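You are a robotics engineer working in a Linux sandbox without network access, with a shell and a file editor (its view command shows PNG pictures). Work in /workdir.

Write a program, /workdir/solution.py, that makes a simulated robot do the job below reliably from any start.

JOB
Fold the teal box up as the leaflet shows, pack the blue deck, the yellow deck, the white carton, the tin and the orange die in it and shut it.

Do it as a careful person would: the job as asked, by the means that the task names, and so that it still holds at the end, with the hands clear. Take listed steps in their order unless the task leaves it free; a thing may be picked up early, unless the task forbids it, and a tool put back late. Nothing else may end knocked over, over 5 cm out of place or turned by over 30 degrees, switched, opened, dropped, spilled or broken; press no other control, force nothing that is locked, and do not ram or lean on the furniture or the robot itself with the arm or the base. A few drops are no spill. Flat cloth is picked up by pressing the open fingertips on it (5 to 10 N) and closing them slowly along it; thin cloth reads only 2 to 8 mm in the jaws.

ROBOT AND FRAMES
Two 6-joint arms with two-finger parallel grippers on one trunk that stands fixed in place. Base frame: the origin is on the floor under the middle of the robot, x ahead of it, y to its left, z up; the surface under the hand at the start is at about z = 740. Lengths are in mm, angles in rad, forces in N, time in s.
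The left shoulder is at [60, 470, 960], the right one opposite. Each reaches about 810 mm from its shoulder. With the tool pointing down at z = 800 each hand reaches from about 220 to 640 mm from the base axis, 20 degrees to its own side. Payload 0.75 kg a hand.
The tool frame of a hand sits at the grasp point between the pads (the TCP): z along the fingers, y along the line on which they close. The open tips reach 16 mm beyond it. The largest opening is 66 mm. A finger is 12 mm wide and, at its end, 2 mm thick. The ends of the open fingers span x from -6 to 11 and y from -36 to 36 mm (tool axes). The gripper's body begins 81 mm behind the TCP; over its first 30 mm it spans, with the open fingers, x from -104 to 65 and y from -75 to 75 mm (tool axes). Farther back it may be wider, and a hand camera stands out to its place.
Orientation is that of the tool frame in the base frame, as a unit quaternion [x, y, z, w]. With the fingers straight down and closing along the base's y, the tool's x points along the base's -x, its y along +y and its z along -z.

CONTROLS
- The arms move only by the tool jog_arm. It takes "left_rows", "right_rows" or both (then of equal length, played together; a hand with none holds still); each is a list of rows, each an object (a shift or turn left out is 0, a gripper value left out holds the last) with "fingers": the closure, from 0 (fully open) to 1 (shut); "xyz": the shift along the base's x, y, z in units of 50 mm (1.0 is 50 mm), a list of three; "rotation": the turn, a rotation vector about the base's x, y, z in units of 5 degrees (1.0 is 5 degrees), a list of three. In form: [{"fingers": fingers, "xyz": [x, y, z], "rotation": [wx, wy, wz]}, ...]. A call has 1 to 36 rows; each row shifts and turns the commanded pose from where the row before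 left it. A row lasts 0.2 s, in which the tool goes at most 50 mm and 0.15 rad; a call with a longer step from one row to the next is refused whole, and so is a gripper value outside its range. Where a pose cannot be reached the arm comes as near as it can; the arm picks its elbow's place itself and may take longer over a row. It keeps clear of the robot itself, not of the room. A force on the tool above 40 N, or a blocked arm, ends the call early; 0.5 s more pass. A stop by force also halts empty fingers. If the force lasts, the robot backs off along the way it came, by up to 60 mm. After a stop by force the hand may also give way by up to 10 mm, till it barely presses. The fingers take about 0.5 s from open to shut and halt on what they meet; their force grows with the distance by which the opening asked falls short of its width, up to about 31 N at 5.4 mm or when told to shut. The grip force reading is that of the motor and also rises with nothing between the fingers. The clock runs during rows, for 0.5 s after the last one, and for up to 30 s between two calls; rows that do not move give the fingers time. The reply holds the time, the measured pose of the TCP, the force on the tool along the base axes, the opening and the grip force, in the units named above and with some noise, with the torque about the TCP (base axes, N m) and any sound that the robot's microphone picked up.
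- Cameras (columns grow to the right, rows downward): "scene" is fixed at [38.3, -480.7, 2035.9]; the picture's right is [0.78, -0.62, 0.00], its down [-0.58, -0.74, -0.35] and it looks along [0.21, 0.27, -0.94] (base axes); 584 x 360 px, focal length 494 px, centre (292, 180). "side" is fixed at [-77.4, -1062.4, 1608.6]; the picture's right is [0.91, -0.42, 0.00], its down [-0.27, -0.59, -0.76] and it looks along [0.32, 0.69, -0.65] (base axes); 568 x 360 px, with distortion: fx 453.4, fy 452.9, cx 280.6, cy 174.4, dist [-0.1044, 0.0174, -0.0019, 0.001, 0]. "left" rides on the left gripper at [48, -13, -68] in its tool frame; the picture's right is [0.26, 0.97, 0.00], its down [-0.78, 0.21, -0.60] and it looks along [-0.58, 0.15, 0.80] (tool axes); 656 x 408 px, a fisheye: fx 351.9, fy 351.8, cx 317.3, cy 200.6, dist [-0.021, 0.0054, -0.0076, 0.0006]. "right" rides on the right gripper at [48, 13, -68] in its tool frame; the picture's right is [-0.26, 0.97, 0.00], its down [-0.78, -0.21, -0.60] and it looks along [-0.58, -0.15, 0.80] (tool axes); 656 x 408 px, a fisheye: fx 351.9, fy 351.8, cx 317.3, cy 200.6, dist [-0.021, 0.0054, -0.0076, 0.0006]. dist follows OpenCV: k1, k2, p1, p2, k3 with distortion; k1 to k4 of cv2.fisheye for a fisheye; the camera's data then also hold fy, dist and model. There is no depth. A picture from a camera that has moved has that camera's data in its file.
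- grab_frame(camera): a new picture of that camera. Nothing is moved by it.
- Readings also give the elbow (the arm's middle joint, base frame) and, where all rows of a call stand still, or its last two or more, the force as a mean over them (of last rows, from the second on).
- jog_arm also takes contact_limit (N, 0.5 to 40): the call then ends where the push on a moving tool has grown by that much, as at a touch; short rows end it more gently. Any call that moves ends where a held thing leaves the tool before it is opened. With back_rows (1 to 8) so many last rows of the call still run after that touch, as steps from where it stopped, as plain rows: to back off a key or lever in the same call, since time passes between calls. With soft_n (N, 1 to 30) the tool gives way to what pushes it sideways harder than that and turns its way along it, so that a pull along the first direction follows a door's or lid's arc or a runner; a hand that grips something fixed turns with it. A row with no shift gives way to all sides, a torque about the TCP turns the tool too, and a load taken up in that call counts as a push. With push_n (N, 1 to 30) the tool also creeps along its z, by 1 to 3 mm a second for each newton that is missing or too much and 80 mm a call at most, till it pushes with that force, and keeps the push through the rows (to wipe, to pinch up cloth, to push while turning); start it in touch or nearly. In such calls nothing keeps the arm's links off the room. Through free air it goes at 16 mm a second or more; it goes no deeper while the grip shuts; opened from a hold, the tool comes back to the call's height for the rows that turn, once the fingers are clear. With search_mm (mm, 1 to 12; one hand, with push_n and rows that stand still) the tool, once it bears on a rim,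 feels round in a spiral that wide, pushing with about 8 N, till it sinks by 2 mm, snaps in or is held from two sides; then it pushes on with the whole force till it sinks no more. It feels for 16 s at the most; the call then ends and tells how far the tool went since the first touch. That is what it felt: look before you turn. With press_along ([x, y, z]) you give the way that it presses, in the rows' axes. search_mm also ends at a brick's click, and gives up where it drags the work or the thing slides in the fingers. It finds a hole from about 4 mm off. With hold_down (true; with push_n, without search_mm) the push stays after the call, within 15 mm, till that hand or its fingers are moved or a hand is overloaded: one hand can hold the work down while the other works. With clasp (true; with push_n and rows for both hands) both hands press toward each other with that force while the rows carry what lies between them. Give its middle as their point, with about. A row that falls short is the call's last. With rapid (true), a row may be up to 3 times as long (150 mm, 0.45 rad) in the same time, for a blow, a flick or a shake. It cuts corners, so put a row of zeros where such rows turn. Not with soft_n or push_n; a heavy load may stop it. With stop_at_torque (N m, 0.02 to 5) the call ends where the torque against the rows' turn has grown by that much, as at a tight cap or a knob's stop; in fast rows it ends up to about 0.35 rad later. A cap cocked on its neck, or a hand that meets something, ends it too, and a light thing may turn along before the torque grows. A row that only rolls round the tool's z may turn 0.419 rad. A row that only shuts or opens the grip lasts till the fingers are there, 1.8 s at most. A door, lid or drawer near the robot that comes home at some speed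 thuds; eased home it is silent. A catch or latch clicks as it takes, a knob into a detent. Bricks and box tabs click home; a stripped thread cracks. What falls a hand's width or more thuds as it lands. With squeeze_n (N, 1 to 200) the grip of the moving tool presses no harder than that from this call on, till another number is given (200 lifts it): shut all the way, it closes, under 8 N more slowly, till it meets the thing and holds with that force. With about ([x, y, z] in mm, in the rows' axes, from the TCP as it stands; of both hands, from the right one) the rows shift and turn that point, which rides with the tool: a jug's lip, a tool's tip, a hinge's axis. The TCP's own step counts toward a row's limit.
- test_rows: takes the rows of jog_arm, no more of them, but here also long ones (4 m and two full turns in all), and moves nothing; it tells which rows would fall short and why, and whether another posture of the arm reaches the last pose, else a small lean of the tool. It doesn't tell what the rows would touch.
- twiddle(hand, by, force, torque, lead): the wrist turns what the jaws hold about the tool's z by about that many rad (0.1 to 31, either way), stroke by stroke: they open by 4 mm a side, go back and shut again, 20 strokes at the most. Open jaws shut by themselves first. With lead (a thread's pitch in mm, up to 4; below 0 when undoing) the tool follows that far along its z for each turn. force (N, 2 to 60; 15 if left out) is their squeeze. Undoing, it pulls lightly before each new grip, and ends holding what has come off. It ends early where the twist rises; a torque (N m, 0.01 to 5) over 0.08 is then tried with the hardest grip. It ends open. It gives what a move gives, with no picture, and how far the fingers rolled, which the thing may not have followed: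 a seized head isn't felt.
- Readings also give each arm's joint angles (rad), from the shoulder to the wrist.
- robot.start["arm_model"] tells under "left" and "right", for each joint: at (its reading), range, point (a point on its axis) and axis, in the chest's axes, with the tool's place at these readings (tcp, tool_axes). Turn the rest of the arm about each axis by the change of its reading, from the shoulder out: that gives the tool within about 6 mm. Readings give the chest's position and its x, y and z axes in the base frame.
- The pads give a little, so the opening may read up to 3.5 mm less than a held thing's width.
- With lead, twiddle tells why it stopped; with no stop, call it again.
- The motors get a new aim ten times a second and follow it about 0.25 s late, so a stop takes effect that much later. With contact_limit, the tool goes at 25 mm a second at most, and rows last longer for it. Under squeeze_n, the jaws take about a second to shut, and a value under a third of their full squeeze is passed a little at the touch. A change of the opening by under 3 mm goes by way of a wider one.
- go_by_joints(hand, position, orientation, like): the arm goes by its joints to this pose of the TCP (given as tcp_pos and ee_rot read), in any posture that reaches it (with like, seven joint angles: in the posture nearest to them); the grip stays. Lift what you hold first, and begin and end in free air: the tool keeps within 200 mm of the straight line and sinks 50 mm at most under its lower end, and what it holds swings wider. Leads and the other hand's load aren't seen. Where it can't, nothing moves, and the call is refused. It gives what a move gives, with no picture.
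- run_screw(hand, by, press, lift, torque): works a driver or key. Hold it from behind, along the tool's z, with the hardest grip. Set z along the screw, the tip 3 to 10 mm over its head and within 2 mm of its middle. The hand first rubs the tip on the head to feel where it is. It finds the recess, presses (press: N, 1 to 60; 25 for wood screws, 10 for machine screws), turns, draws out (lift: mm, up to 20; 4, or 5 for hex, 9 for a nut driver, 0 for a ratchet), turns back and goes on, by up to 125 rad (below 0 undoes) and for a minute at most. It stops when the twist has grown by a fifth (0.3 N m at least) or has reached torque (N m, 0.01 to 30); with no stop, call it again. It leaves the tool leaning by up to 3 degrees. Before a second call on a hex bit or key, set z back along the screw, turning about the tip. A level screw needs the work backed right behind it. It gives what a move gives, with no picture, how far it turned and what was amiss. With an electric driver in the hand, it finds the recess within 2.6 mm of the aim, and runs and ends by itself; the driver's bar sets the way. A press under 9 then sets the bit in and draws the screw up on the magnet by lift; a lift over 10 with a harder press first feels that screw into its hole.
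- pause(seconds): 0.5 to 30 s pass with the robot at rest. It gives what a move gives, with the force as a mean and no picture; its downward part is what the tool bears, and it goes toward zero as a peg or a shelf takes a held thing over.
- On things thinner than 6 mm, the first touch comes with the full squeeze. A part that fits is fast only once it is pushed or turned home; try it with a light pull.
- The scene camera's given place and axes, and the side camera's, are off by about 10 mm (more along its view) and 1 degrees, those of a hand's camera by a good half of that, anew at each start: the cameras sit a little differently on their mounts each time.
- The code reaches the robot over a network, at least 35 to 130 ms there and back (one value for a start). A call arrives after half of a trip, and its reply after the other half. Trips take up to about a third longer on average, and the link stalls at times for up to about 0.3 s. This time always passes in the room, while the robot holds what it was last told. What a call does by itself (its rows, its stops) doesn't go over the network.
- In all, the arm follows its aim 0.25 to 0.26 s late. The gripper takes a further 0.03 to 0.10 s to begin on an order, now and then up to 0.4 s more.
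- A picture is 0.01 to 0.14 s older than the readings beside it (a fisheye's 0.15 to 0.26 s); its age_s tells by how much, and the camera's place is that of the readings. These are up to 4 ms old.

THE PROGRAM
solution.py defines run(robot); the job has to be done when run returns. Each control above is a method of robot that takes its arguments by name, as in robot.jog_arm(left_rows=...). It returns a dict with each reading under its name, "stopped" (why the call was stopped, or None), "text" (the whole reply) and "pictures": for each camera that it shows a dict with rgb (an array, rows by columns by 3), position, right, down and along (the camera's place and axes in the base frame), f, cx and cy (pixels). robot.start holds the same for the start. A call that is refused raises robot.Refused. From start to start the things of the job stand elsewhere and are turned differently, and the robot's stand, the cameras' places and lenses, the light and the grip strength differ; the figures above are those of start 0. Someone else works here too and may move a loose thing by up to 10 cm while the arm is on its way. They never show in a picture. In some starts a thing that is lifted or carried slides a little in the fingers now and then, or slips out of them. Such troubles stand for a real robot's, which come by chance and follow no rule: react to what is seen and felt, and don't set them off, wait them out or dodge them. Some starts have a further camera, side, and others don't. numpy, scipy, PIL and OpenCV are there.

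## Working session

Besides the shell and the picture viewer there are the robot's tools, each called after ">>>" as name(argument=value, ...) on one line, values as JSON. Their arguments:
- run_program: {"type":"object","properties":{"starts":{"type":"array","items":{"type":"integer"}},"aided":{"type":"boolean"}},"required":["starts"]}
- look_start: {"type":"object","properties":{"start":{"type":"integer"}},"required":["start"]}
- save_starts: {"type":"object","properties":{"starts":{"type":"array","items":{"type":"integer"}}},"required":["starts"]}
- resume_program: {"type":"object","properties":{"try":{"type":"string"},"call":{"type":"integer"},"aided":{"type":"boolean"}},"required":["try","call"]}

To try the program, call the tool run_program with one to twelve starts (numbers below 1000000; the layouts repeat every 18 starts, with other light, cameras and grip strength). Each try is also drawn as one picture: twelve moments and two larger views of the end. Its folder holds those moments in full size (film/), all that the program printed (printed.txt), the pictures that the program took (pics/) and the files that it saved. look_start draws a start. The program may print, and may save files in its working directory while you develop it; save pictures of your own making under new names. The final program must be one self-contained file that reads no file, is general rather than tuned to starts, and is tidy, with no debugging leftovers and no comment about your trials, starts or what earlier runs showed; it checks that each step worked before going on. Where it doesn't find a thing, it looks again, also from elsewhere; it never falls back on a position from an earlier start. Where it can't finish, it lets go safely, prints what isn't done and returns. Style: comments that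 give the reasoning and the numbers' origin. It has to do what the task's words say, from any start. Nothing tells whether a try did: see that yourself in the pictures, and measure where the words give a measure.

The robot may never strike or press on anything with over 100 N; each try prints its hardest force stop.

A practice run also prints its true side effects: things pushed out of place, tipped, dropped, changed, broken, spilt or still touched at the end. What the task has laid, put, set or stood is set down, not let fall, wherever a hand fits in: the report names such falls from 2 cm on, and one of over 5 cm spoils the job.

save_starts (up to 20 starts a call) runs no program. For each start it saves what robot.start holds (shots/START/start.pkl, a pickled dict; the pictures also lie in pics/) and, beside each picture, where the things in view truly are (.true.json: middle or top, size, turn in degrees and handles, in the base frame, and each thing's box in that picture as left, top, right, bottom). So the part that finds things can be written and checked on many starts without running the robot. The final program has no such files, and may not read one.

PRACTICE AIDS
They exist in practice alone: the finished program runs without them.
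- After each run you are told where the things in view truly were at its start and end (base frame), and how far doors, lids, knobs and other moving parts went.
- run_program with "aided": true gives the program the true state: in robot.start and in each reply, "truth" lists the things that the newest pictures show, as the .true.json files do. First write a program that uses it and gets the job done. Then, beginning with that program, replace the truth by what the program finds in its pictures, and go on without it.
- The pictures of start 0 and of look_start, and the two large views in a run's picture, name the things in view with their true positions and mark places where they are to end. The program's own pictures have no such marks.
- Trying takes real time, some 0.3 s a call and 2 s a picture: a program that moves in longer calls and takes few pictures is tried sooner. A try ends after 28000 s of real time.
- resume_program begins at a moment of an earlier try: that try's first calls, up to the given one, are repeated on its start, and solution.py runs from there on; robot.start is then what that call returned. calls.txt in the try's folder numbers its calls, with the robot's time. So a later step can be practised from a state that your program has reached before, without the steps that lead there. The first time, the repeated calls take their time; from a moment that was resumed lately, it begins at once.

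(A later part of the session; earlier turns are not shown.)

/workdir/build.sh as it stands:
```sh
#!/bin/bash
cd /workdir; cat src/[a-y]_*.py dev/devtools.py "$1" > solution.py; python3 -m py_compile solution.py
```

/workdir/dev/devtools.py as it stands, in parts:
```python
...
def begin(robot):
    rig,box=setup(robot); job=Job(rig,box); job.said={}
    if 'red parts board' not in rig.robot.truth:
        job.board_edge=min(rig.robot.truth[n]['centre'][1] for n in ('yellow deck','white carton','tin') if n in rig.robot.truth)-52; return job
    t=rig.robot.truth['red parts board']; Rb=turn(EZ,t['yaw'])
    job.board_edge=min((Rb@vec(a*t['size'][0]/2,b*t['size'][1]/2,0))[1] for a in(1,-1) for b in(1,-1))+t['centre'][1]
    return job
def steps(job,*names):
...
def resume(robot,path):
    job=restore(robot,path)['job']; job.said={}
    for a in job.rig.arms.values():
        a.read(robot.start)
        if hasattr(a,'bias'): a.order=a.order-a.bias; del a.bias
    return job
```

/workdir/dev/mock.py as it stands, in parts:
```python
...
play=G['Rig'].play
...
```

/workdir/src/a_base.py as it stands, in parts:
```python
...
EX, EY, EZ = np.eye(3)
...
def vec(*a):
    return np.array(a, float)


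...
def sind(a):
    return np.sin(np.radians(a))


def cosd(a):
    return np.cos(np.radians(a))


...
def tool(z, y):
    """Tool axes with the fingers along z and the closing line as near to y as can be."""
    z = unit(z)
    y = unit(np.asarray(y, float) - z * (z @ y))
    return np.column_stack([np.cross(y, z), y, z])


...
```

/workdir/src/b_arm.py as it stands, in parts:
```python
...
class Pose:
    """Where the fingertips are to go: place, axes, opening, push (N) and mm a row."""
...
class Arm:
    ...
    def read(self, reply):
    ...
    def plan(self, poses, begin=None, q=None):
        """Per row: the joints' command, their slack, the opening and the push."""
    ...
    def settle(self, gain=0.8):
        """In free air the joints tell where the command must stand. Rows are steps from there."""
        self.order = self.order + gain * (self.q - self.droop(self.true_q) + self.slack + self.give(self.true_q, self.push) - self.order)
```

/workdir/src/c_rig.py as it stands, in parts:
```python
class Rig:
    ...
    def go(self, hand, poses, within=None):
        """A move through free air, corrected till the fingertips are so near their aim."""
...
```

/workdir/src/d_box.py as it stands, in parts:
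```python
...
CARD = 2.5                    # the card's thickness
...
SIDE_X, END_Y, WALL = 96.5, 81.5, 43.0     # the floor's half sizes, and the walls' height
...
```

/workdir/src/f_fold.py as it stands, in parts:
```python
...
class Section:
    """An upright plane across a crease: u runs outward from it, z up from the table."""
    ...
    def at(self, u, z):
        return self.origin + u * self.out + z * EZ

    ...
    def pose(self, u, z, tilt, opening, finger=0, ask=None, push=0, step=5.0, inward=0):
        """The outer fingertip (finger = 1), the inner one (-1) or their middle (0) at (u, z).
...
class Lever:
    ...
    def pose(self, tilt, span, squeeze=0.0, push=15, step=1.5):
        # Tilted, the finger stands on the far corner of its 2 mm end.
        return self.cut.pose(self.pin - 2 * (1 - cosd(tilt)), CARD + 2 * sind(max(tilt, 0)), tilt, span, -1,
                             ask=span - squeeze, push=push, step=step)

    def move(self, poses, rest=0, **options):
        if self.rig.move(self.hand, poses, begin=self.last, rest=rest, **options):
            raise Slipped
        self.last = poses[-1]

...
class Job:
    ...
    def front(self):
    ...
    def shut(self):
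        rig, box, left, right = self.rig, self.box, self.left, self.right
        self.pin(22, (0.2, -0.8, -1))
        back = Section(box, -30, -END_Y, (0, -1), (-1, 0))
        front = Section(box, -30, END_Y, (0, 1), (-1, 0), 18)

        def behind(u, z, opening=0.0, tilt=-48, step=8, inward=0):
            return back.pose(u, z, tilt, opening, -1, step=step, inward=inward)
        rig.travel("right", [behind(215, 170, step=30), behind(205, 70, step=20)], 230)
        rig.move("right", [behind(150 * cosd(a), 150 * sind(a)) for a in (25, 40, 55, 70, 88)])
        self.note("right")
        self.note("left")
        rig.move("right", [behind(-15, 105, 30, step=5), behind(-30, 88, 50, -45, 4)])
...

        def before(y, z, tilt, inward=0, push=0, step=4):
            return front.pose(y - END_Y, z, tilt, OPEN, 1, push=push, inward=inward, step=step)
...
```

```bash
cd /workdir; python3 - <<'E'
s=open('src/f_fold.py').read()
a=s.index('        def before(y, z, tilt, inward=0')
s=s[:a]+'''        def on_flap(gape, angle, gap=0.0, inward=0, push=0, step=4, r=25):
            """The shut fingertips on the flap's outer face, with the lid open by gape."""
            edge = vec(-2 * END_Y, WALL + CARD / 2) + 153 * vec(cosd(gape), sind(gape))
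            down = vec(cosd(gape - angle), sind(gape - angle))
            u, z = edge + r * down + (gap + CARD / 2 + 1) * vec(-down[1], down[0])
            return front.pose(u, z, -42, 0, push=push, inward=inward, step=step)
        p, R = left.p, left.R
        rig.move("left", [Pose(p + 5 * EZ, R, step=4), front.pose(45, 90, -42, 0, step=15)])
        self.see("left", {"back": 90, "lid": 53})
        gape, rest = 180 - self.box.angle["back"] - self.box.angle["lid"], self.box.angle["flap"]
        rig.go("left", [front.pose(40, 150, -42, 0, step=20), on_flap(gape, rest, 25, step=15), on_flap(gape, rest, 8, step=10)], within=2)
        self.note("left")

        def both(poses, inward, down=0):
            rig.play({"left": left.plan(poses), "right": right.plan([behind(-40, 72, 60, -45, inward=inward)])})
            self.note("left")
        both([on_flap(gape, rest, -1, 2, 2)], 2)
        both([on_flap(gape - 2, rest + 15, 0, 7, 5, 2)], 7)
        both([on_flap(28, 88, 0, 8, 4, 3)], 8)
        both([on_flap(18, 106, 0, 9, 3, 3)], 9)
        both([on_flap(13, 106, 0, 9, 3, 2)], 9)
        both([on_flap(9.5, 100, 0, 8, 4, 2)], 8)
        rig.move("right", [back.pose(-48, 50, -28, 56, -1, push=14, inward=4, step=3)], rest=2)
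        self.note("left")
        rig.move("left", [front.pose(5, 55, -42, 0), front.pose(0, 85, -35, 0, step=10), front.pose(-25, 80, -30, 0, step=10), front.pose(-25, 46, -30, 0, push=15, step=3)], rest=10)
        self.note("left")
        rig.move("right", [behind(-30, 110, 60, -45), behind(60, 170, 60, -35, 20)])
        self.note("right")
        rig.move("left", [front.pose(-25, 60, -30, 0), front.pose(20, 130, -30, 50, step=15)], rest=10)
        self.see("left")
        self.see("right")
'''
s=s.replace("front = Section(box, -30, END_Y, (0, 1), (-1, 0), 18)","front = Section(box, -30, END_Y, (0, 1), (-1, 0), 8)")
open('src/f_fold.py','w').write(s)
E
cat > exp/e18.py <<'E'

def run(robot):
    if 'MOCK' in globals(): return steps(begin(robot),'side_walls','ears','front','roll_over','back_ears','raise_lid','wings','flap','set_down','shut')
    job=resume(robot,'059_start2/ck_set_down.pkl')
    for a in job.rig.arms.values(): a.settle(1.0)
    b=job.box; job.rig.go('right',[Pose(b.at(0,-150,260),b.R@tool((0,0,-1),(0,1,0)))]); job.see('right'); print(job.box.angle)
    if min(job.box.angle[n] for n in ('wing1','wing-1'))<80 or job.box.angle['flap']<45: return
    steps(job,'shut')
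E
./build.sh exp/e18.py; python3 dev/mock.py 2 v 2>&1 | grep -v '^$' | tail -4
```

```text
== wings 220
== flap 227
== set_down 231
== shut 269
```

>>> resume_program(try="059_start2", call=289, aided=true)

```text
start 2: the program ran to its end; ended at 802 s after 39 calls; force stops 0; side effects: none; picture: runs/060_start2/film.png
truly, at the start (base frame, mm): teal box middle [419.0, -180.0, 741.0], turned 177.0 degrees; blue deck middle [484.0, 151.0, 758.0], turned -87.0 degrees; teal box inside top [418.0, -182.0, 743.0], turned 177.0 degrees; yellow deck middle [483.0, 55.0, 758.0], turned -94.0 degrees; white carton middle [383.0, 56.0, 762.0], turned -85.0 degrees; tin middle [384.0, 152.0, 761.0], turned -90.0 degrees; orange die middle [293.0, 104.0, 761.0], turned -76.0 degrees; red parts board middle [388.0, 104.0, 744.0], turned -90.0 degrees; teal box right side middle [301.0, -174.0, 741.0], turned to 0.0 degrees (shut 90.0, open 0.0); teal box inner wall middle [427.0, -28.0, 741.0], turned to 0.0 degrees (shut 90.0, open 0.0); teal box right front ear middle [306.0, -69.0, 741.0], turned to -0.0 degrees (shut 90.0, open 0.0); teal box wall top middle [425.0, -52.0, 741.0], turned to -0.0 degrees (shut 90.0, open 0.0); teal box front wall middle [424.0, -77.0, 741.0], turned to -0.0 degrees (shut 90.0, open 0.0); teal box right back ear middle [295.0, -276.0, 741.0], turned to 0.0 degrees (shut 90.0, open 0.0); teal box back wall middle [413.0, -283.0, 741.0], turned to -0.0 degrees (shut 90.0, open 0.0); teal box left side middle [537.0, -187.0, 741.0], turned to 0.0 degrees (shut 90.0, open 0.0)
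truly, at the end (base frame, mm): teal box middle [347.0, -111.0, 741.0], turned -179.0 degrees; blue deck middle [484.0, 155.0, 758.0], turned -87.0 degrees; teal box inside top [347.0, -113.0, 743.0], turned -179.0 degrees; yellow deck middle [484.0, 59.0, 758.0], turned -94.0 degrees; white carton middle [384.0, 58.0, 762.0], turned -85.0 degrees; tin middle [384.0, 154.0, 761.0], turned -90.0 degrees; orange die middle [294.0, 106.0, 761.0], turned -76.0 degrees; teal box wall top middle [345.0, -33.0, 785.0], turned to 83.0 degrees (shut 90.0, open 0.0); teal box front wall middle [345.0, -30.0, 763.0], turned to 89.4 degrees (shut 90.0, open 0.0); teal box inner wall middle [346.0, -37.0, 764.0], turned to 96.0 degrees (shut 90.0, open 0.0); teal box right front ear middle [276.0, -34.0, 763.0], turned to 89.5 degrees (shut 90.0, open 0.0); teal box lid flap middle [346.0, -41.0, 761.0], turned to 84.4 degrees (shut 90.0, open 0.0); teal box lid middle [347.0, -118.0, 781.0], turned to 95.2 degrees (shut 90.0, open 0.0); teal box back wall middle [349.0, -194.0, 763.0], turned to 87.3 degrees (shut 90.0, open 0.0); teal box right lid wing middle [258.0, -118.0, 765.0], turned to 100.1 degrees (shut 90.0, open 0.0); teal box right side middle [250.0, -113.0, 763.0], turned to 89.6 degrees (shut 90.0, open 0.0)
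truly, parts that move: teal box right side turns from 90 (shut) to 0 (open) degrees: 0 at the start, 0 to 89.6 on the way, 89.6 at the end; teal box inner wall turns from 90 (shut) to 0 (open) degrees: 0 at the start, 0 to 98.8 on the way, 96 at the end; teal box right front ear turns from 90 (shut) to 0 (open) degrees: -0 at the start, -0 to 90.5 on the way, 89.5 at the end; teal box wall top turns from 90 (shut) to 0 (open) degrees: -0 at the start, -0 to 83.3 on the way, 83 at the end; teal box front wall turns from 90 (shut) to 0 (open) degrees: -0 at the start, -0 to 90.6 on the way, 89.4 at the end; teal box right back ear turns from 90 (shut) to 0 (open) degrees: 0 at the start, 0 to 91.4 on the way, 89.3 at the end; teal box back wall turns from 90 (shut) to 0 (open) degrees: -0 at the start, -0 to 90.6 on the way, 87.3 at the end; teal box left side turns from 90 (shut) to 0 (open) degrees: 0 at the start, 0 to 91.7 on the way, 91.5 at the end
[291r 0,-149,260 o66 F-3,-2,-2 | 349,-111 -1 s-=89 I=96 fe-=90 T=83 F=89 be-=91 s+=92 P=58]
(B28 L14){'floor': 0.0, 'front': 89.4, 'top': 82.8, 'inner': 96.2, 'back': np.float64(28.498821352002466), 'lid': np.float64(14.040300558745004), 'flap': 58.1, 'side1': 91.5, 'front ear1': 89.6, 'back ear1': 91.5, 'wing1': 90.9, 'side-1': 88.8, 'front ear-1': 89.5, 'back ear-1': 91.3, 'wing-1': 87.3}
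[294l -30,79,44 o0 F-4,11,24 | 349,-112 -1]
[297r -27,-87,150 o0 F-2,-2,0 | 350,-113 0 B=70 w-=101 L=26 w+=91]
[298l -29,78,44 o0 F-4,10,24 | 350,-113 0]
[300l -29,77,44 o0 F-3,9,24 | 350,-113 0 B=91 L=34 be+=90]
[302l -29,77,44 o0 F-3,9,23 | 350,-113 0 L=54]
[304l -31,127,89 o0 F1,-1,-3 | 350,-113 0]
[307l -31,73,133 o0 F-2,3,2 | 350,-113 0]
[309l -32,69,123 o0 F-1,2,2 | 348,-112 -1]
[311l -34,71,110 o0 F1,1,2 | 347,-112 0 L=58 P=68]
[313l -34,71,92 o0 F-1,3,2 | 347,-113 0 L=64 P=81]
[315l -31,68,65 o0 F-2,6,2 | 350,-113 0 B=88 L=75 P=99]
[317l -33,70,53 o0 F0,2,2 | 350,-112 0 L=80]
[319l -34,73,43 o0 F-1,3,5 | 348,-112 1 L=84 P=92]
[321l -34,73,43 o0 F1,1,5 | 348,-112 1 L=89 P=89]
[323l -37,66,38 o0 F-2,7,17 | 348,-112 1 L=95 P=84]
[325r -29,-163,154 o60 F0,1,-2 | 348,-112 1]
[327l -32,106,128 o50 F3,-2,-1 | 347,-111 1]
[328r -29,-164,155 o60 F0,1,-2 | 347,-111 1]
== shut 328
```

```bash
cd /workdir; ls; wc -l src/*.py dev/*.py; cat build.sh
```

```text
__pycache__
build.sh
dev
exp
pics
runs
shots
solution.py
src
start0
   125 src/a_base.py
   206 src/b_arm.py
   161 src/c_rig.py
   138 src/d_box.py
    35 src/e_cal.py
   505 src/f_fold.py
    35 dev/an1.py
    35 dev/an2.py
     9 dev/an3.py
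     8 dev/ang.py
     8 dev/calls.py
    37 dev/cam.py
   130 dev/devtools.py
   163 dev/f_fold_v1.py
   239 dev/f_fold_v2.py
   337 dev/f_fold_v3.py
    43 dev/fing.py
    49 dev/fit0.py
    46 dev/fit1.py
    28 dev/kin.py
    39 dev/mock.py
     7 dev/reach.py
    20 dev/show.py
    10 dev/t1.py
  2413 total
#!/bin/bash
cd /workdir; cat src/[a-y]_*.py dev/devtools.py "$1" > solution.py; python3 -m py_compile solution.py
```

```bash
cd /workdir; cat src/a_base.py src/b_arm.py
```

```text
import re

import numpy as np
import cv2
from scipy.ndimage import gaussian_filter1d, map_coordinates
from scipy.optimize import least_squares
from scipy.spatial.transform import Rotation

HANDS = ("left", "right")
TABLE = 740.0
EX, EY, EZ = np.eye(3)


class Failed(Exception):
    """A step could not be brought to its end."""


# ---------------------------------------------------------------- geometry

def vec(*a):
    return np.array(a, float)


def unit(v):
    v = np.asarray(v, float)
    return v / np.linalg.norm(v)


def exp_rot(w):
    return cv2.Rodrigues(np.asarray(w, float))[0]


def log_rot(R):
    return Rotation.from_matrix(R).as_rotvec()


def turn(axis, degrees):
    return exp_rot(unit(axis) * np.radians(degrees))


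def sind(a):
    return np.sin(np.radians(a))


def cosd(a):
    return np.cos(np.radians(a))


def wrap(a, period=360.0):
    return (a + period / 2) % period - period / 2


def tool(z, y):
    """Tool axes with the fingers along z and the closing line as near to y as can be."""
    z = unit(z)
    y = unit(np.asarray(y, float) - z * (z @ y))
    return np.column_stack([np.cross(y, z), y, z])


# ---------------------------------------------------------------- cameras

class View:
    """One picture with its lens and its place (rows of R: right, down, along)."""

    def __init__(self, name, pic):
        self.name = name
        self.rgb = pic["rgb"]
        self.pos = np.array(pic["position"], float)
        self.R = Rotation.from_matrix([pic["right"], pic["down"], pic["along"]]).as_matrix()
        self.f = vec(pic["f"], pic.get("fy", pic["f"]))
        self.c = vec(pic["cx"], pic["cy"])
        self.dist = np.array(pic.get("dist", np.zeros(5)), float)
        self.fisheye = pic.get("model") == "fisheye"
        self.opening = None

    def pixels(self, c):
        """Pixels of points given in the camera's own axes."""
        k = self.dist
        if self.fisheye:
            r = np.hypot(c[:, 0], c[:, 1]) + 1e-9
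            t = np.minimum(np.arctan2(r, c[:, 2]), 1.5)
            t2 = t * t
            m = c[:, :2] * (t * (1 + t2 * (k[0] + t2 * (k[1] + t2 * (k[2] + t2 * k[3])))) / r)[:, None]
        else:
            x, y = (c[:, :2] / np.maximum(c[:, 2:], 1.0)).T
            r2 = np.minimum(x * x + y * y, 1.5)
            s = 1 + r2 * (k[0] + r2 * (k[1] + r2 * k[4]))
            m = np.column_stack([x * s + 2 * k[2] * x * y + k[3] * (r2 + 2 * x * x),
                                 y * s + 2 * k[3] * x * y + k[2] * (r2 + 2 * y * y)])
        return m * self.f + self.c

    def project(self, points, shift=None):
        """Pixels of world points; shift = (rotation vector, offset) moves the camera."""
        d = np.atleast_2d(points) - self.pos
        if shift is not None:
            d = (d - shift[3:]) @ exp_rot(shift[:3])
        return self.pixels(d @ self.R.T)

    def move(self, shift):
        self.R = self.R @ exp_rot(shift[:3]).T
        self.pos = self.pos + shift[3:]

    def rays(self, uv):
        K = np.array([[self.f[0], 0, self.c[0]], [0, self.f[1], self.c[1]], [0, 0, 1]])
        undo = cv2.fisheye.undistortPoints if self.fisheye else cv2.undistortPoints
        m = undo(np.asarray(uv, float).reshape(-1, 1, 2), K, self.dist)[:, 0]
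        return np.column_stack([m, np.ones(len(m))]) @ self.R

    def on_plane(self, uv, z):
        d = self.rays(uv)
        return self.pos + d * ((z - self.pos[2]) / d[:, 2])[:, None]


def sample(image, uv):
    return map_coordinates(image, [uv[..., 1], uv[..., 0]], order=1, cval=np.nan)


def peak(score, steps):
    """Place (between the steps) and height of the highest score in each row."""
    rows = np.arange(len(score))
    k = score.argmax(1)
    j = np.clip(k, 1, score.shape[1] - 2)
    a, b, c = score[rows, j - 1], score[rows, j], score[rows, j + 1]
    sub = np.clip(0.5 * (a - c) / np.minimum(a - 2 * b + c, -1e-6), -0.5, 0.5)
    return steps[j] + sub * (steps[1] - steps[0]), np.where(j == k, b, 0.0), j


# ---------------------------------------------------------------- arms

TIP = vec(4.0, 0.0, 16.0)     # middle of the fingers' end edges in the tool frame
TIP_HALF = 5.3                # half the length of such an edge
OPEN = 66.0
# Per joint: the lag that friction leaves behind the command (rad), the droop for each
# metre of the wrist's lever (rad), and the stiffness (N m per rad).
PLAY = vec(5.5, 11.3, 9.0, 3.5, 3.0, 7.0) * 1e-3
DROOP = vec(0.0, -0.045, -0.05, 0.0, 0.0, 0.0)
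STIFF = vec(200.0, 270.0, 270.0, 100.0, 100.0, 50.0)


class Pose:
    """Where the fingertips are to go: place, axes, opening, push (N) and mm a row."""

    def __init__(self, p, R, opening=None, push=(0, 0, 0), step=30.0):
        self.p, self.R, self.opening = np.array(p, float), R, opening
        self.push, self.step = np.array(push, float), step

    def clears_stand(self):
        """Whether the gripper's body and the wrist keep off the robot's own stand."""
        corners = [(x, y * s, -97) for x, y in ((-104, 20), (-40, 75), (10, 75), (65, 25)) for s in (-1, 1)]
        body, wrist = self.p + np.array(corners) @ self.R.T, self.p - 216 * self.R[:, 2]
        return np.all((body[:, 0] > 186) | (body[:, 2] > 885)) and (wrist[0] > 198 or wrist[2] > 960)


class Arm:
    """One arm. Poses are those of the fingertips, and true ones as far as pictures tell."""

    def __init__(self, name, start):
        model = start["arm_model"][name]
        self.name = name
        self.joints = [i for i, (low, high) in enumerate(model["range"]) if high > low]
        chest = np.array(start["chest position"], float)
        self.zero = np.array(model["at"])[self.joints]
        self.limits = np.array(model["range"])[self.joints]
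        self.points = np.array(model["point"])[self.joints] + chest
        self.axes = np.array([unit(model["axis"][i]) for i in self.joints])
        self.R0 = Rotation.from_matrix(np.array(model["tool_axes"]).T).as_matrix()
        self.p0 = np.array(model["tcp"]) + chest + self.R0 @ TIP
        self.shoulder = self.points[1]
        self.offset = np.zeros(6)     # true joint angles less the read ones
        self.local = np.zeros(6)      # what the last picture added to that
        self.slack = np.zeros(6)      # where each joint's command stands within its play
        self.push = np.zeros(3)
        self.opening_asked = OPEN
        self.camera_at = self.camera_axes = None
        self.read(start)
        self.order = self.q - self.droop(self.q)

    def fk(self, q):
        """Place and axes of the fingertips, and the Jacobian (mm and rad for each rad)."""
        R, t = np.eye(3), np.zeros(3)
        axes, points = np.empty((6, 3)), np.empty((6, 3))
        for i in range(6):
            axes[i], points[i] = R @ self.axes[i], R @ self.points[i] + t
            R = R @ exp_rot(self.axes[i] * (q[i] - self.zero[i]))
            t = points[i] - R @ self.points[i]
        p = R @ self.p0 + t
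        return p, R @ self.R0, np.vstack([np.cross(axes, p - points).T, axes.T])

    def ik(self, p, R, q):
        """Joint angles near q for a pose, or None where it is out of reach."""
        q = np.array(q, float)
        for _ in range(60):
            p1, R1, J = self.fk(q)
            e = np.r_[p - p1, 200 * log_rot(R @ R1.T)]
            if np.abs(e).max() < 0.01:
                return q
            J[3:] *= 200
            d = np.linalg.solve(J.T @ J + 9 * np.eye(6), J.T @ e)
            q += d * min(1.0, 0.4 / np.abs(d).max())
        return None

    def droop(self, q):
        p, R, J = self.fk(q)
        return DROOP * (J[2] - np.cross(J[3:].T, 216 * R[:, 2])[:, 2]) / 1000

    def read(self, reply):
        n = self.name
        self.read_R = Rotation.from_quat(reply[n + "_ee_rot"]).as_matrix()
        self.read_tcp = np.array(reply[n + "_tcp_pos"], float)
        q = np.array(reply[n + "_joint angles"])[self.joints]
        fine = self.ik(self.read_tcp + self.read_R @ TIP, self.read_R, q)
        self.q = q if fine is None else fine
        self.opening = reply[n + "_opening"]
        self.force = np.array(reply[n + "_wrist_force"], float)
        self.grip = reply[n + "_grasp_force"]

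    @property
    def step(self):
        """What the arm was last told."""
        return self.order, self.slack, self.opening_asked, self.push

    @step.setter
    def step(self, step):
        self.order, self.slack, self.opening_asked, self.push = step

    @property
    def true_q(self):
        return self.q + self.offset + self.local

    @property
    def p(self):
        return self.fk(self.true_q)[0]

    @property
    def R(self):
        return self.fk(self.true_q)[1]

    def give(self, q, push):
        """How far the command has to lie beyond q for the fingertips to push so."""
        return self.fk(q)[2][:3].T @ push / 1000 / STIFF

    def plan(self, poses, begin=None, q=None):
        """Per row: the joints' command, their slack, the opening and the push."""
        shift = self.offset + self.local
        if q is None:
            q = self.true_q if begin is None else self.ik(begin.p, begin.R, self.true_q)
        if q is None:
            raise Failed(f"the {self.name} arm can't reach {begin.p.round()}")
        p, R, _ = self.fk(q)
        slack, opening, push, steps = self.slack, self.opening_asked, self.push, []
        for to in poses:
            w = log_rot(to.R @ R.T)
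            wanted = opening if to.opening is None else to.opening
            # The TCP and the wrist sweep farther than the tips in a turn.
            n = int(np.ceil(max(np.linalg.norm(to.p - p) / to.step, 1,
                                np.linalg.norm(w) / min(0.11, 0.02 * to.step))))
            for s in np.arange(1, n + 1) / n:
                q1 = self.ik(p + s * (to.p - p), exp_rot(s * w) @ R, q)
                if q1 is None or not self.within(q1 - shift):
                    raise Failed(f"the {self.name} arm can't reach {to.p.round()}")
                # A joint that reverses first has to cross its play.
                slack = np.clip(slack + 8 * (q1 - q), -PLAY, PLAY)
                q, f = q1, push + s * (to.push - push)
                order = q - shift - self.droop(q) + slack + self.give(q, f)
                steps.append((order, slack, opening + s * (wanted - opening), f))
            p, R, opening, push = to.p, to.R, wanted, to.push
        return steps

    def split(self, steps):
        """The same way with no row over the robot's limits of 50 mm and 0.15 rad."""
        short, before = [], self.order
        for order, *others in steps:
            (p, R, _), (p1, R1, _) = self.fk(before), self.fk(order)
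            n = int(max(np.linalg.norm(p1 - R1 @ TIP - p + R @ TIP) / 48, np.linalg.norm(log_rot(R1 @ R.T)) / 0.145)) + 1
            short += [(before + (order - before) * (k + 1) / n, *others) for k in range(n)]
            before = order
        return short

    def postures(self, pose):
        """The joint angles, with the elbow up and the wrist not flipped, that reach a pose."""
        d = pose.p - self.shoulder
        for roll in (-2.0, 0.0, 2.0):
            q = self.ik(pose.p, pose.R, np.r_[self.heading(d), 0.3, 1.4, 0.0, 1.4, roll])
            if q is not None and abs(q[3]) < 1.9:
                q[5] = wrap(q[5], 2 * np.pi)
                if self.within(q - self.offset - self.local):
                    return q
        return None

    def raised(self, q, z):
        """The posture with the tips brought up to z, or as far toward it as the arm allows."""
        p, R, _ = self.fk(q)
        for rise in np.linspace(0, z - p[2], 7)[1:] if z > p[2] else ():
            q1 = self.ik(p + rise * EZ, R, q)
            if q1 is None or not self.within(q1 - self.offset - self.local, 0.08):
                break
            q = q1
        return q

    def heading(self, d):
        ahead = self.p0 - self.shoulder
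        return self.zero[0] + self.axes[0, 2] * wrap(np.arctan2(d[1], d[0]) - np.arctan2(ahead[1], ahead[0]), 2 * np.pi)

    def reaches(self, poses):
        """Whether the arm can get to the first pose and go on from there through the others."""
        q = self.postures(poses[0])
        try:
            return (q is not None and all(p.clears_stand() for p in poses)
                    and bool(self.plan([Pose(p.p, p.R, step=60) for p in poses], q=q)))
        except Failed:
            return False

    def within(self, q, margin=0.0):
        """Whether the elbow and the wrist are well bent, and no joint is at its end."""
        return q[2] > 0.43 + margin and q[4] > 0.2 + margin and np.all(
            (q > self.limits[:, 0] + 0.05 + margin) & (q < self.limits[:, 1] - 0.05 - margin))

    def rows(self, steps):
        p, R, _ = self.fk(self.order)
        rows = []
        for order, _, opening, _ in steps:
            p1, R1, _ = self.fk(order)
            rows.append({"xyz": (((p1 - R1 @ TIP) - (p - R @ TIP)) / 50).tolist(),
                         "rotation": (np.degrees(log_rot(R1 @ R.T)) / 5).tolist(),
                         "fingers": float(np.clip(1 - opening / OPEN, 0, 1))})
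            p, R = p1, R1
        return rows

    def settle(self, gain=0.8):
        """In free air the joints tell where the command must stand. Rows are steps from there."""
        self.order = self.order + gain * (self.q - self.droop(self.true_q) + self.slack + self.give(self.true_q, self.push) - self.order)
```

```bash
cd /workdir; cat src/c_rig.py src/d_box.py
```

```text
class Rig:
    """The robot: both arms and the cameras."""

    def __init__(self, robot):
        self.robot = robot
        self.arms = {h: Arm(h, robot.start) for h in HANDS}
        self.cameras = list(robot.start["pictures"])
        self.fixed = {c: np.zeros(6) for c in self.cameras if c not in HANDS}
        self.sounds = []
        for h, arm in self.arms.items():
            view = View(h, robot.start["pictures"][h])
            arm.camera_at = arm.read_R.T @ (view.pos - arm.read_tcp) - TIP
            arm.camera_axes = view.R @ arm.read_R

    def call(self, name, **args):
        reply = getattr(self.robot, name)(**args)
        if "left_tcp_pos" in reply:
            for arm in self.arms.values():
                arm.read(reply)
        return reply

    def play(self, plans, loaded=False, **options):
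        """Runs planned rows (hand -> steps). Returns why the robot stopped, if it did. Card that
        leaves the fingers ends a call too; the rows then go on, unless the hand is loaded."""
        while True:
            plans = {h: self.arms[h].split(steps) for h, steps in plans.items()}
            count = max(len(steps) for steps in plans.values())
            plans = {h: steps + steps[-1:] * (count - len(steps)) for h, steps in plans.items()}
            rows = {h + "_rows": self.arms[h].rows(steps[:36]) for h, steps in plans.items()}
            reply = self.call("jog_arm", **rows, **options)
            why = reply["stopped"] or ("fell short" if "short" in reply["text"] else None)
            for h, steps in plans.items():
                self.arms[h].step = steps[:36][-1]
            if why:
                self.after_stop([h for h in HANDS if h not in plans])
            done = 36
            if why and "held thing" in why and not loaded:
                done = max(min(int(re.search(r"row (\d+)", why + " row 1").group(1)), count - 1), 1)
            elif why:
                return why
            if done >= count:
                return None
            plans = {h: steps[done:] for h, steps in plans.items()}

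    def after_stop(self, idle):
        """A stop makes the poses that the robot reads its commands, for both hands. A hand
        that was holding the work down has to take up its push again."""
        holds = {h: [self.arms[h].step] for h in idle if self.arms[h].push.any()}
        for arm in self.arms.values():
            arm.step = arm.q.copy(), np.zeros(6), arm.opening_asked, np.zeros(3)
        if holds:
            self.play(holds)

    def move(self, hand, poses, begin=None, rest=1, **options):
        steps = self.arms[hand].plan(poses, begin)
        return self.play({hand: steps + steps[-1:] * rest}, **options)

    def ease(self, hand, pose, rows, begin=None, **options):
        """A short move in which the command changes evenly, also while it crosses the joints' play."""
        arm = self.arms[hand]
        order, *others = arm.plan([pose], begin)[-1]
        return self.play({hand: [(arm.order + (order - arm.order) * (k + 1) / rows, *others) for k in range(rows)]}, **options)

    def go(self, hand, poses, within=None):
        """A move through free air, corrected till the fingertips are so near their aim."""
        arm = self.arms[hand]
        self.move(hand, poses)
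        arm.settle()
        end = poses[-1]
        for _ in range(4 if within else 0):
            if np.linalg.norm(arm.p - end.p) < within:
                break
            # The joints' friction acts alike only when the hand comes in the same way again.
            self.move(hand, [Pose(end.p + 12 * unit(poses[-2].p - end.p), end.R, step=12), end])
            arm.settle(1.0)

    def insist(self, hand, pose, within=2.5, limit=25.0):
        """Goes to a pose against a resistance: the soft arm pushes harder till it is there.
        Returns the push that it took."""
        arm, begin = self.arms[hand], None
        for _ in range(4):
            self.move(hand, [pose], begin)
            miss, J = pose.p - arm.p, arm.fk(arm.true_q)[2][:3]
            if np.linalg.norm(miss) < within or np.linalg.norm(pose.push) > limit - 0.1:
                break
            push = pose.push + np.linalg.solve((J / STIFF) @ J.T / 1000 + 0.2 * np.eye(3), miss)
            begin, pose = pose, Pose(pose.p, pose.R, pose.opening, push * min(1, limit / np.linalg.norm(push)))
        return arm.push

    def travel(self, hand, poses, clear=75.0, within=None):
        """Goes to the first pose by way of the joints, with the tips so far over the table, and
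        then on through the others."""
        arm, first = self.arms[hand], poses[0]
        a, b = arm.true_q, arm.postures(first)
        if b is None:
            raise Failed(f"the {hand} arm can't reach {first.p.round()}")
        count = int(np.abs(b - a).max() / 0.3) + 1
        way = []
        for s in np.arange(count + 1) / count:
            p, R, _ = arm.fk(arm.raised(a + s * (b - a), TABLE + clear))
            way.append(Pose(p, R, first.opening if s else None, step=45))
        self.go(hand, way + poses, within)

    def look(self, name):
        view = View(name, self.call("grab_frame", camera=name)["pictures"][name])
        if name in HANDS:
            self.place_view(view, self.arms[name])
        else:
            view.move(self.fixed[name])
        return view

    @staticmethod
    def place_view(view, arm):
        p, R, _ = arm.fk(arm.true_q)
        view.pos, view.R = p + R @ arm.camera_at, arm.camera_axes @ R.T
        view.opening, view.q = arm.opening, arm.q.copy()


def finger_edges(opening, side):
    """Outline of a finger's end as its camera sees it (from the tips, tool axes): a point on
    the outer edge, the two corners of the end, a point on the inner edge."""
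    y = opening / 2
    return np.array([[8.0, y + 8.5, -13.0], [5.3, y, 0], [-5.2, y, 0], [-8.4, y, -15.0]]) * [1, side, 1]


def calibrate_mount(arm, view):
    """The camera sits some mm off on its mount: its place follows from the fingertips."""
    light = np.minimum(view.rgb.max(2), 110).astype(float)
    starts, ends, signs = [], [], []
    for side in (-1, 1):
        edge = finger_edges(view.opening, side)
        for a, b in zip(edge[:-1], edge[1:]):
            for s in np.linspace(0.15, 0.85, 10):
                starts.append(a + s * (b - a))
                ends.append(starts[-1] + unit(b - a))
                signs.append(-side)

    def seen(at):
        a, b = (view.pixels((np.array(p) - at) @ arm.camera_axes.T) for p in (starts, ends))
        d = (b - a) / np.linalg.norm(b - a, axis=1)[:, None]
        return a, np.column_stack([d[:, 1], -d[:, 0]]) * np.array(signs)[:, None]

    blurred = cv2.GaussianBlur(light, (0, 0), 2)
    best, top = None, -np.inf
    for shift in np.mgrid[-12:12.1:1, -12:12.1:1, -9:9.1:3].reshape(3, -1).T:
        uv, n = seen(arm.camera_at + shift)
        score = np.nansum(np.minimum(sample(blurred, uv + 3 * n) - sample(blurred, uv - 3 * n), 40))
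        if score > top:
            best, top = arm.camera_at + shift, score
    for reach in (7, 4, 3):
        uv, n = seen(best)
        steps = np.arange(-reach, reach + 0.1, 0.5)
        profile = np.nan_to_num(sample(light, uv[:, None] + n[:, None] * steps[:, None]))
        at, height, _ = peak(gaussian_filter1d(profile, 2, axis=1, order=1), steps)
        ok, found = height > 2, uv + n * at[:, None]
        fit = least_squares(lambda x: ((seen(x)[0] - found) * n).sum(1)[ok], best, loss="cauchy")
        best = fit.x
    arm.camera_at = best
    return ok.sum(), np.median(np.abs(fit.fun)), fit.fun, ok


# ---------------------------------------------------------------- the box

CARD = 2.5                    # the card's thickness
MID = TABLE + CARD / 2
SIDE_X, END_Y, WALL = 96.5, 81.5, 43.0     # the floor's half sizes, and the walls' height
EAR_Y, TOP_Y, INNER_Y, LID_Y, FLAP_Y, WING_X = 78.3, 124.5, 131.5, -124.6, -277.6, 92.0


def _mirrored(half):
    return half + [(-x, y) for x, y in reversed(half)]


def _panels():
    """name -> (parent, point on the crease, its axis, outline), as the blank lies flat. The
    box's x runs across it, its y toward the wall that rolls over. A positive angle folds up."""
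    panels = {
        "floor": (None, None, None, _mirrored([(SIDE_X, END_Y), (SIDE_X, -END_Y)])),
        "front": ("floor", (0, END_Y), EX, _mirrored([(96.5, TOP_Y), (96.5, END_Y)])),
        "top": ("front", (0, TOP_Y), EX, _mirrored([(93.2, INNER_Y), (93.2, TOP_Y)])),
        "inner": ("top", (0, INNER_Y), EX, _mirrored([(90, 171), (93.2, INNER_Y)])),
        "back": ("floor", (0, -END_Y), -EX, _mirrored([(96.5, -END_Y), (96.5, LID_Y)])),
        "lid": ("back", (0, LID_Y), -EX, _mirrored([(WING_X, LID_Y), (WING_X, FLAP_Y)])),
        "flap": ("lid", (0, FLAP_Y), -EX, _mirrored([(87.8, FLAP_Y), (76.2, -311.7)])),
    }
    for s in (1, -1):
        def flip(outline):
            return [(s * x, y) for x, y in outline][::s]
        panels[f"side{s}"] = ("floor", (s * SIDE_X, 0), -s * EY, flip(
            [(SIDE_X, EAR_Y), (139.5, EAR_Y), (139.5, -EAR_Y), (SIDE_X, -EAR_Y)]))
        panels[f"front ear{s}"] = (f"side{s}", (0, EAR_Y), EX, flip(
            [(99.3, 132.8), (126.8, 132.8), (137.4, 113.6), (137.4, EAR_Y), (99.3, EAR_Y)]))
        panels[f"back ear{s}"] = (f"side{s}", (0, -EAR_Y), -EX, flip(
            [(99.3, -EAR_Y), (137.8, -EAR_Y), (137.8, -106.3), (128.2, -125.3), (99.3, -125.3)]))
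        panels[f"wing{s}"] = ("lid", (s * WING_X, 0), -s * EY, flip(
            [(WING_X, -127.7), (105, -133.3), (118, -148), (128.1, -166.7), (128.1, -256.5), (WING_X, -269.6)]))
    return panels


PANELS = _panels()
TABS = [((s * 36, 174), (s * 68, 174))[::s] for s in (1, -1)]


class Box:
    """The box's place on the table and the angles of its creases (degrees)."""

    def __init__(self, x, y, yaw):
        self.x, self.y, self.yaw = x, y, yaw
        self.angle = {name: 0.0 for name in PANELS}

    @property
    def R(self):
        return turn(EZ, self.yaw)

    def at(self, x, y, z=0.0):
        """World place of a point given in the box's axes, z from the table."""
        return self.R @ vec(x, y, z) + [self.x, self.y, TABLE]

    def local(self, p):
        return (np.asarray(p) - [self.x, self.y, TABLE]) @ self.R

    def frames(self):
        """Each panel's turn and shift from the flat blank into the world."""
        out = {}
        for name, (parent, point, axis, _) in PANELS.items():
            if parent is None:
                out[name] = (self.R, vec(self.x, self.y, MID))
            else:
                R, t = out[parent]
                R1, c = R @ turn(axis, self.angle[name]), vec(*point, 0)
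                out[name] = (R1, t + R @ c - R1 @ c)
        return out

    def bent(self, angles):
        other = Box(self.x, self.y, self.yaw)
        other.angle = {**self.angle, **angles}
        return other

    def holding(self, name, x, y, along, side, opening=0.0, step=5.0):
        """Fingers that lie along a panel, their tips at (x, y) of the flat blank."""
        R, t = self.frames()[name]
        return Pose(R @ vec(x, y, 0) + t, tool(R @ vec(*along, 0), side * R[:, 2]), opening, step=step)


def _flat_outline(spacing=4.0):
    """Points along the flat blank's rim with their outward normals."""
    shapes = [np.array(p[3], np.float32) for p in PANELS.values()]
    edges = [(a, b) for s in shapes for a, b in zip(s, np.roll(s, -1, 0))] + [np.array(t) for t in TABS]
    points, normals = [], []
    for a, b in edges:
        length = np.linalg.norm(b - a)
        d = (b - a) / length
        n = vec(-d[1], d[0])
        for s in np.arange(2.5, length - 2, spacing):
            p = a + s * d
            on_tab = abs(p[1] - 171) < 0.1 and 32 < abs(p[0]) < 72
            if not on_tab and all(cv2.pointPolygonTest(c, tuple(p + 6 * n), True) < -2 for c in shapes):
                points.append([*p, 0])
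                normals.append([*n, 0])
    return np.array(points), np.array(normals)


RIM, RIM_NORMALS = _flat_outline()


def tealness(rgb):
    rgb = rgb.astype(np.float32)
    return (rgb[..., 1] + rgb[..., 2]) / 2 - rgb[..., 0]


def find_rim(view, points, normals, reach, shift=None):
    """Where, along the normal in the picture, teal ends near each projected point."""
    uv = view.project(points, shift)
    along = view.project(points + np.cross(normals, EZ), shift) - uv
    n = np.column_stack([along[:, 1], -along[:, 0]]) / (np.linalg.norm(along, axis=1)[:, None] + 1e-9)
    n *= np.sign(((view.project(points + normals, shift) - uv) * n).sum(1))[:, None]
    steps = np.arange(-reach - 4, reach + 4.1, 0.5)
    line = uv[:, None] + n[:, None] * steps[:, None]
    teal, light = sample(tealness(view.rgb), line), sample(view.rgb.mean(2), line)
    at, height, k = peak(-gaussian_filter1d(np.nan_to_num(teal), 2, axis=1, order=1)[:, 8:-8], steps[8:-8])
    i = np.arange(len(uv))
    # What lies beyond has to be neither teal nor the black of the robot.
    ok = (height > 3) & (teal[i, k + 2] > 18) & (teal[i, k + 14] < 15) & (light[i, k + 14] > 55)
    return uv + n * at[:, None], n, ok & ~np.isnan(teal).any(1)


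def fit_camera_to_blank(view, box, reaches, sigma=(0.1, 20.0)):
    """The camera's shift that lays the flat blank's rim over the one in the picture."""
    points, normals = RIM @ box.R.T + box.at(0, 0, CARD), RIM_NORMALS @ box.R.T
    x, prior = np.zeros(6), np.repeat(sigma, 3)
    for reach in reaches:
        found, n, ok = find_rim(view, points, normals, reach, x)
        fit = least_squares(lambda x: np.r_[((view.project(points[ok], x) - found[ok]) * n[ok]).sum(1), x / prior],
                            x, loss="cauchy", f_scale=max(0.7, reach / 5), x_scale=prior)
        x = fit.x
    error = np.abs(fit.fun[:-6])
    return x, fit.jac.T @ fit.jac, int((error < 1).sum()), ok.sum()
```

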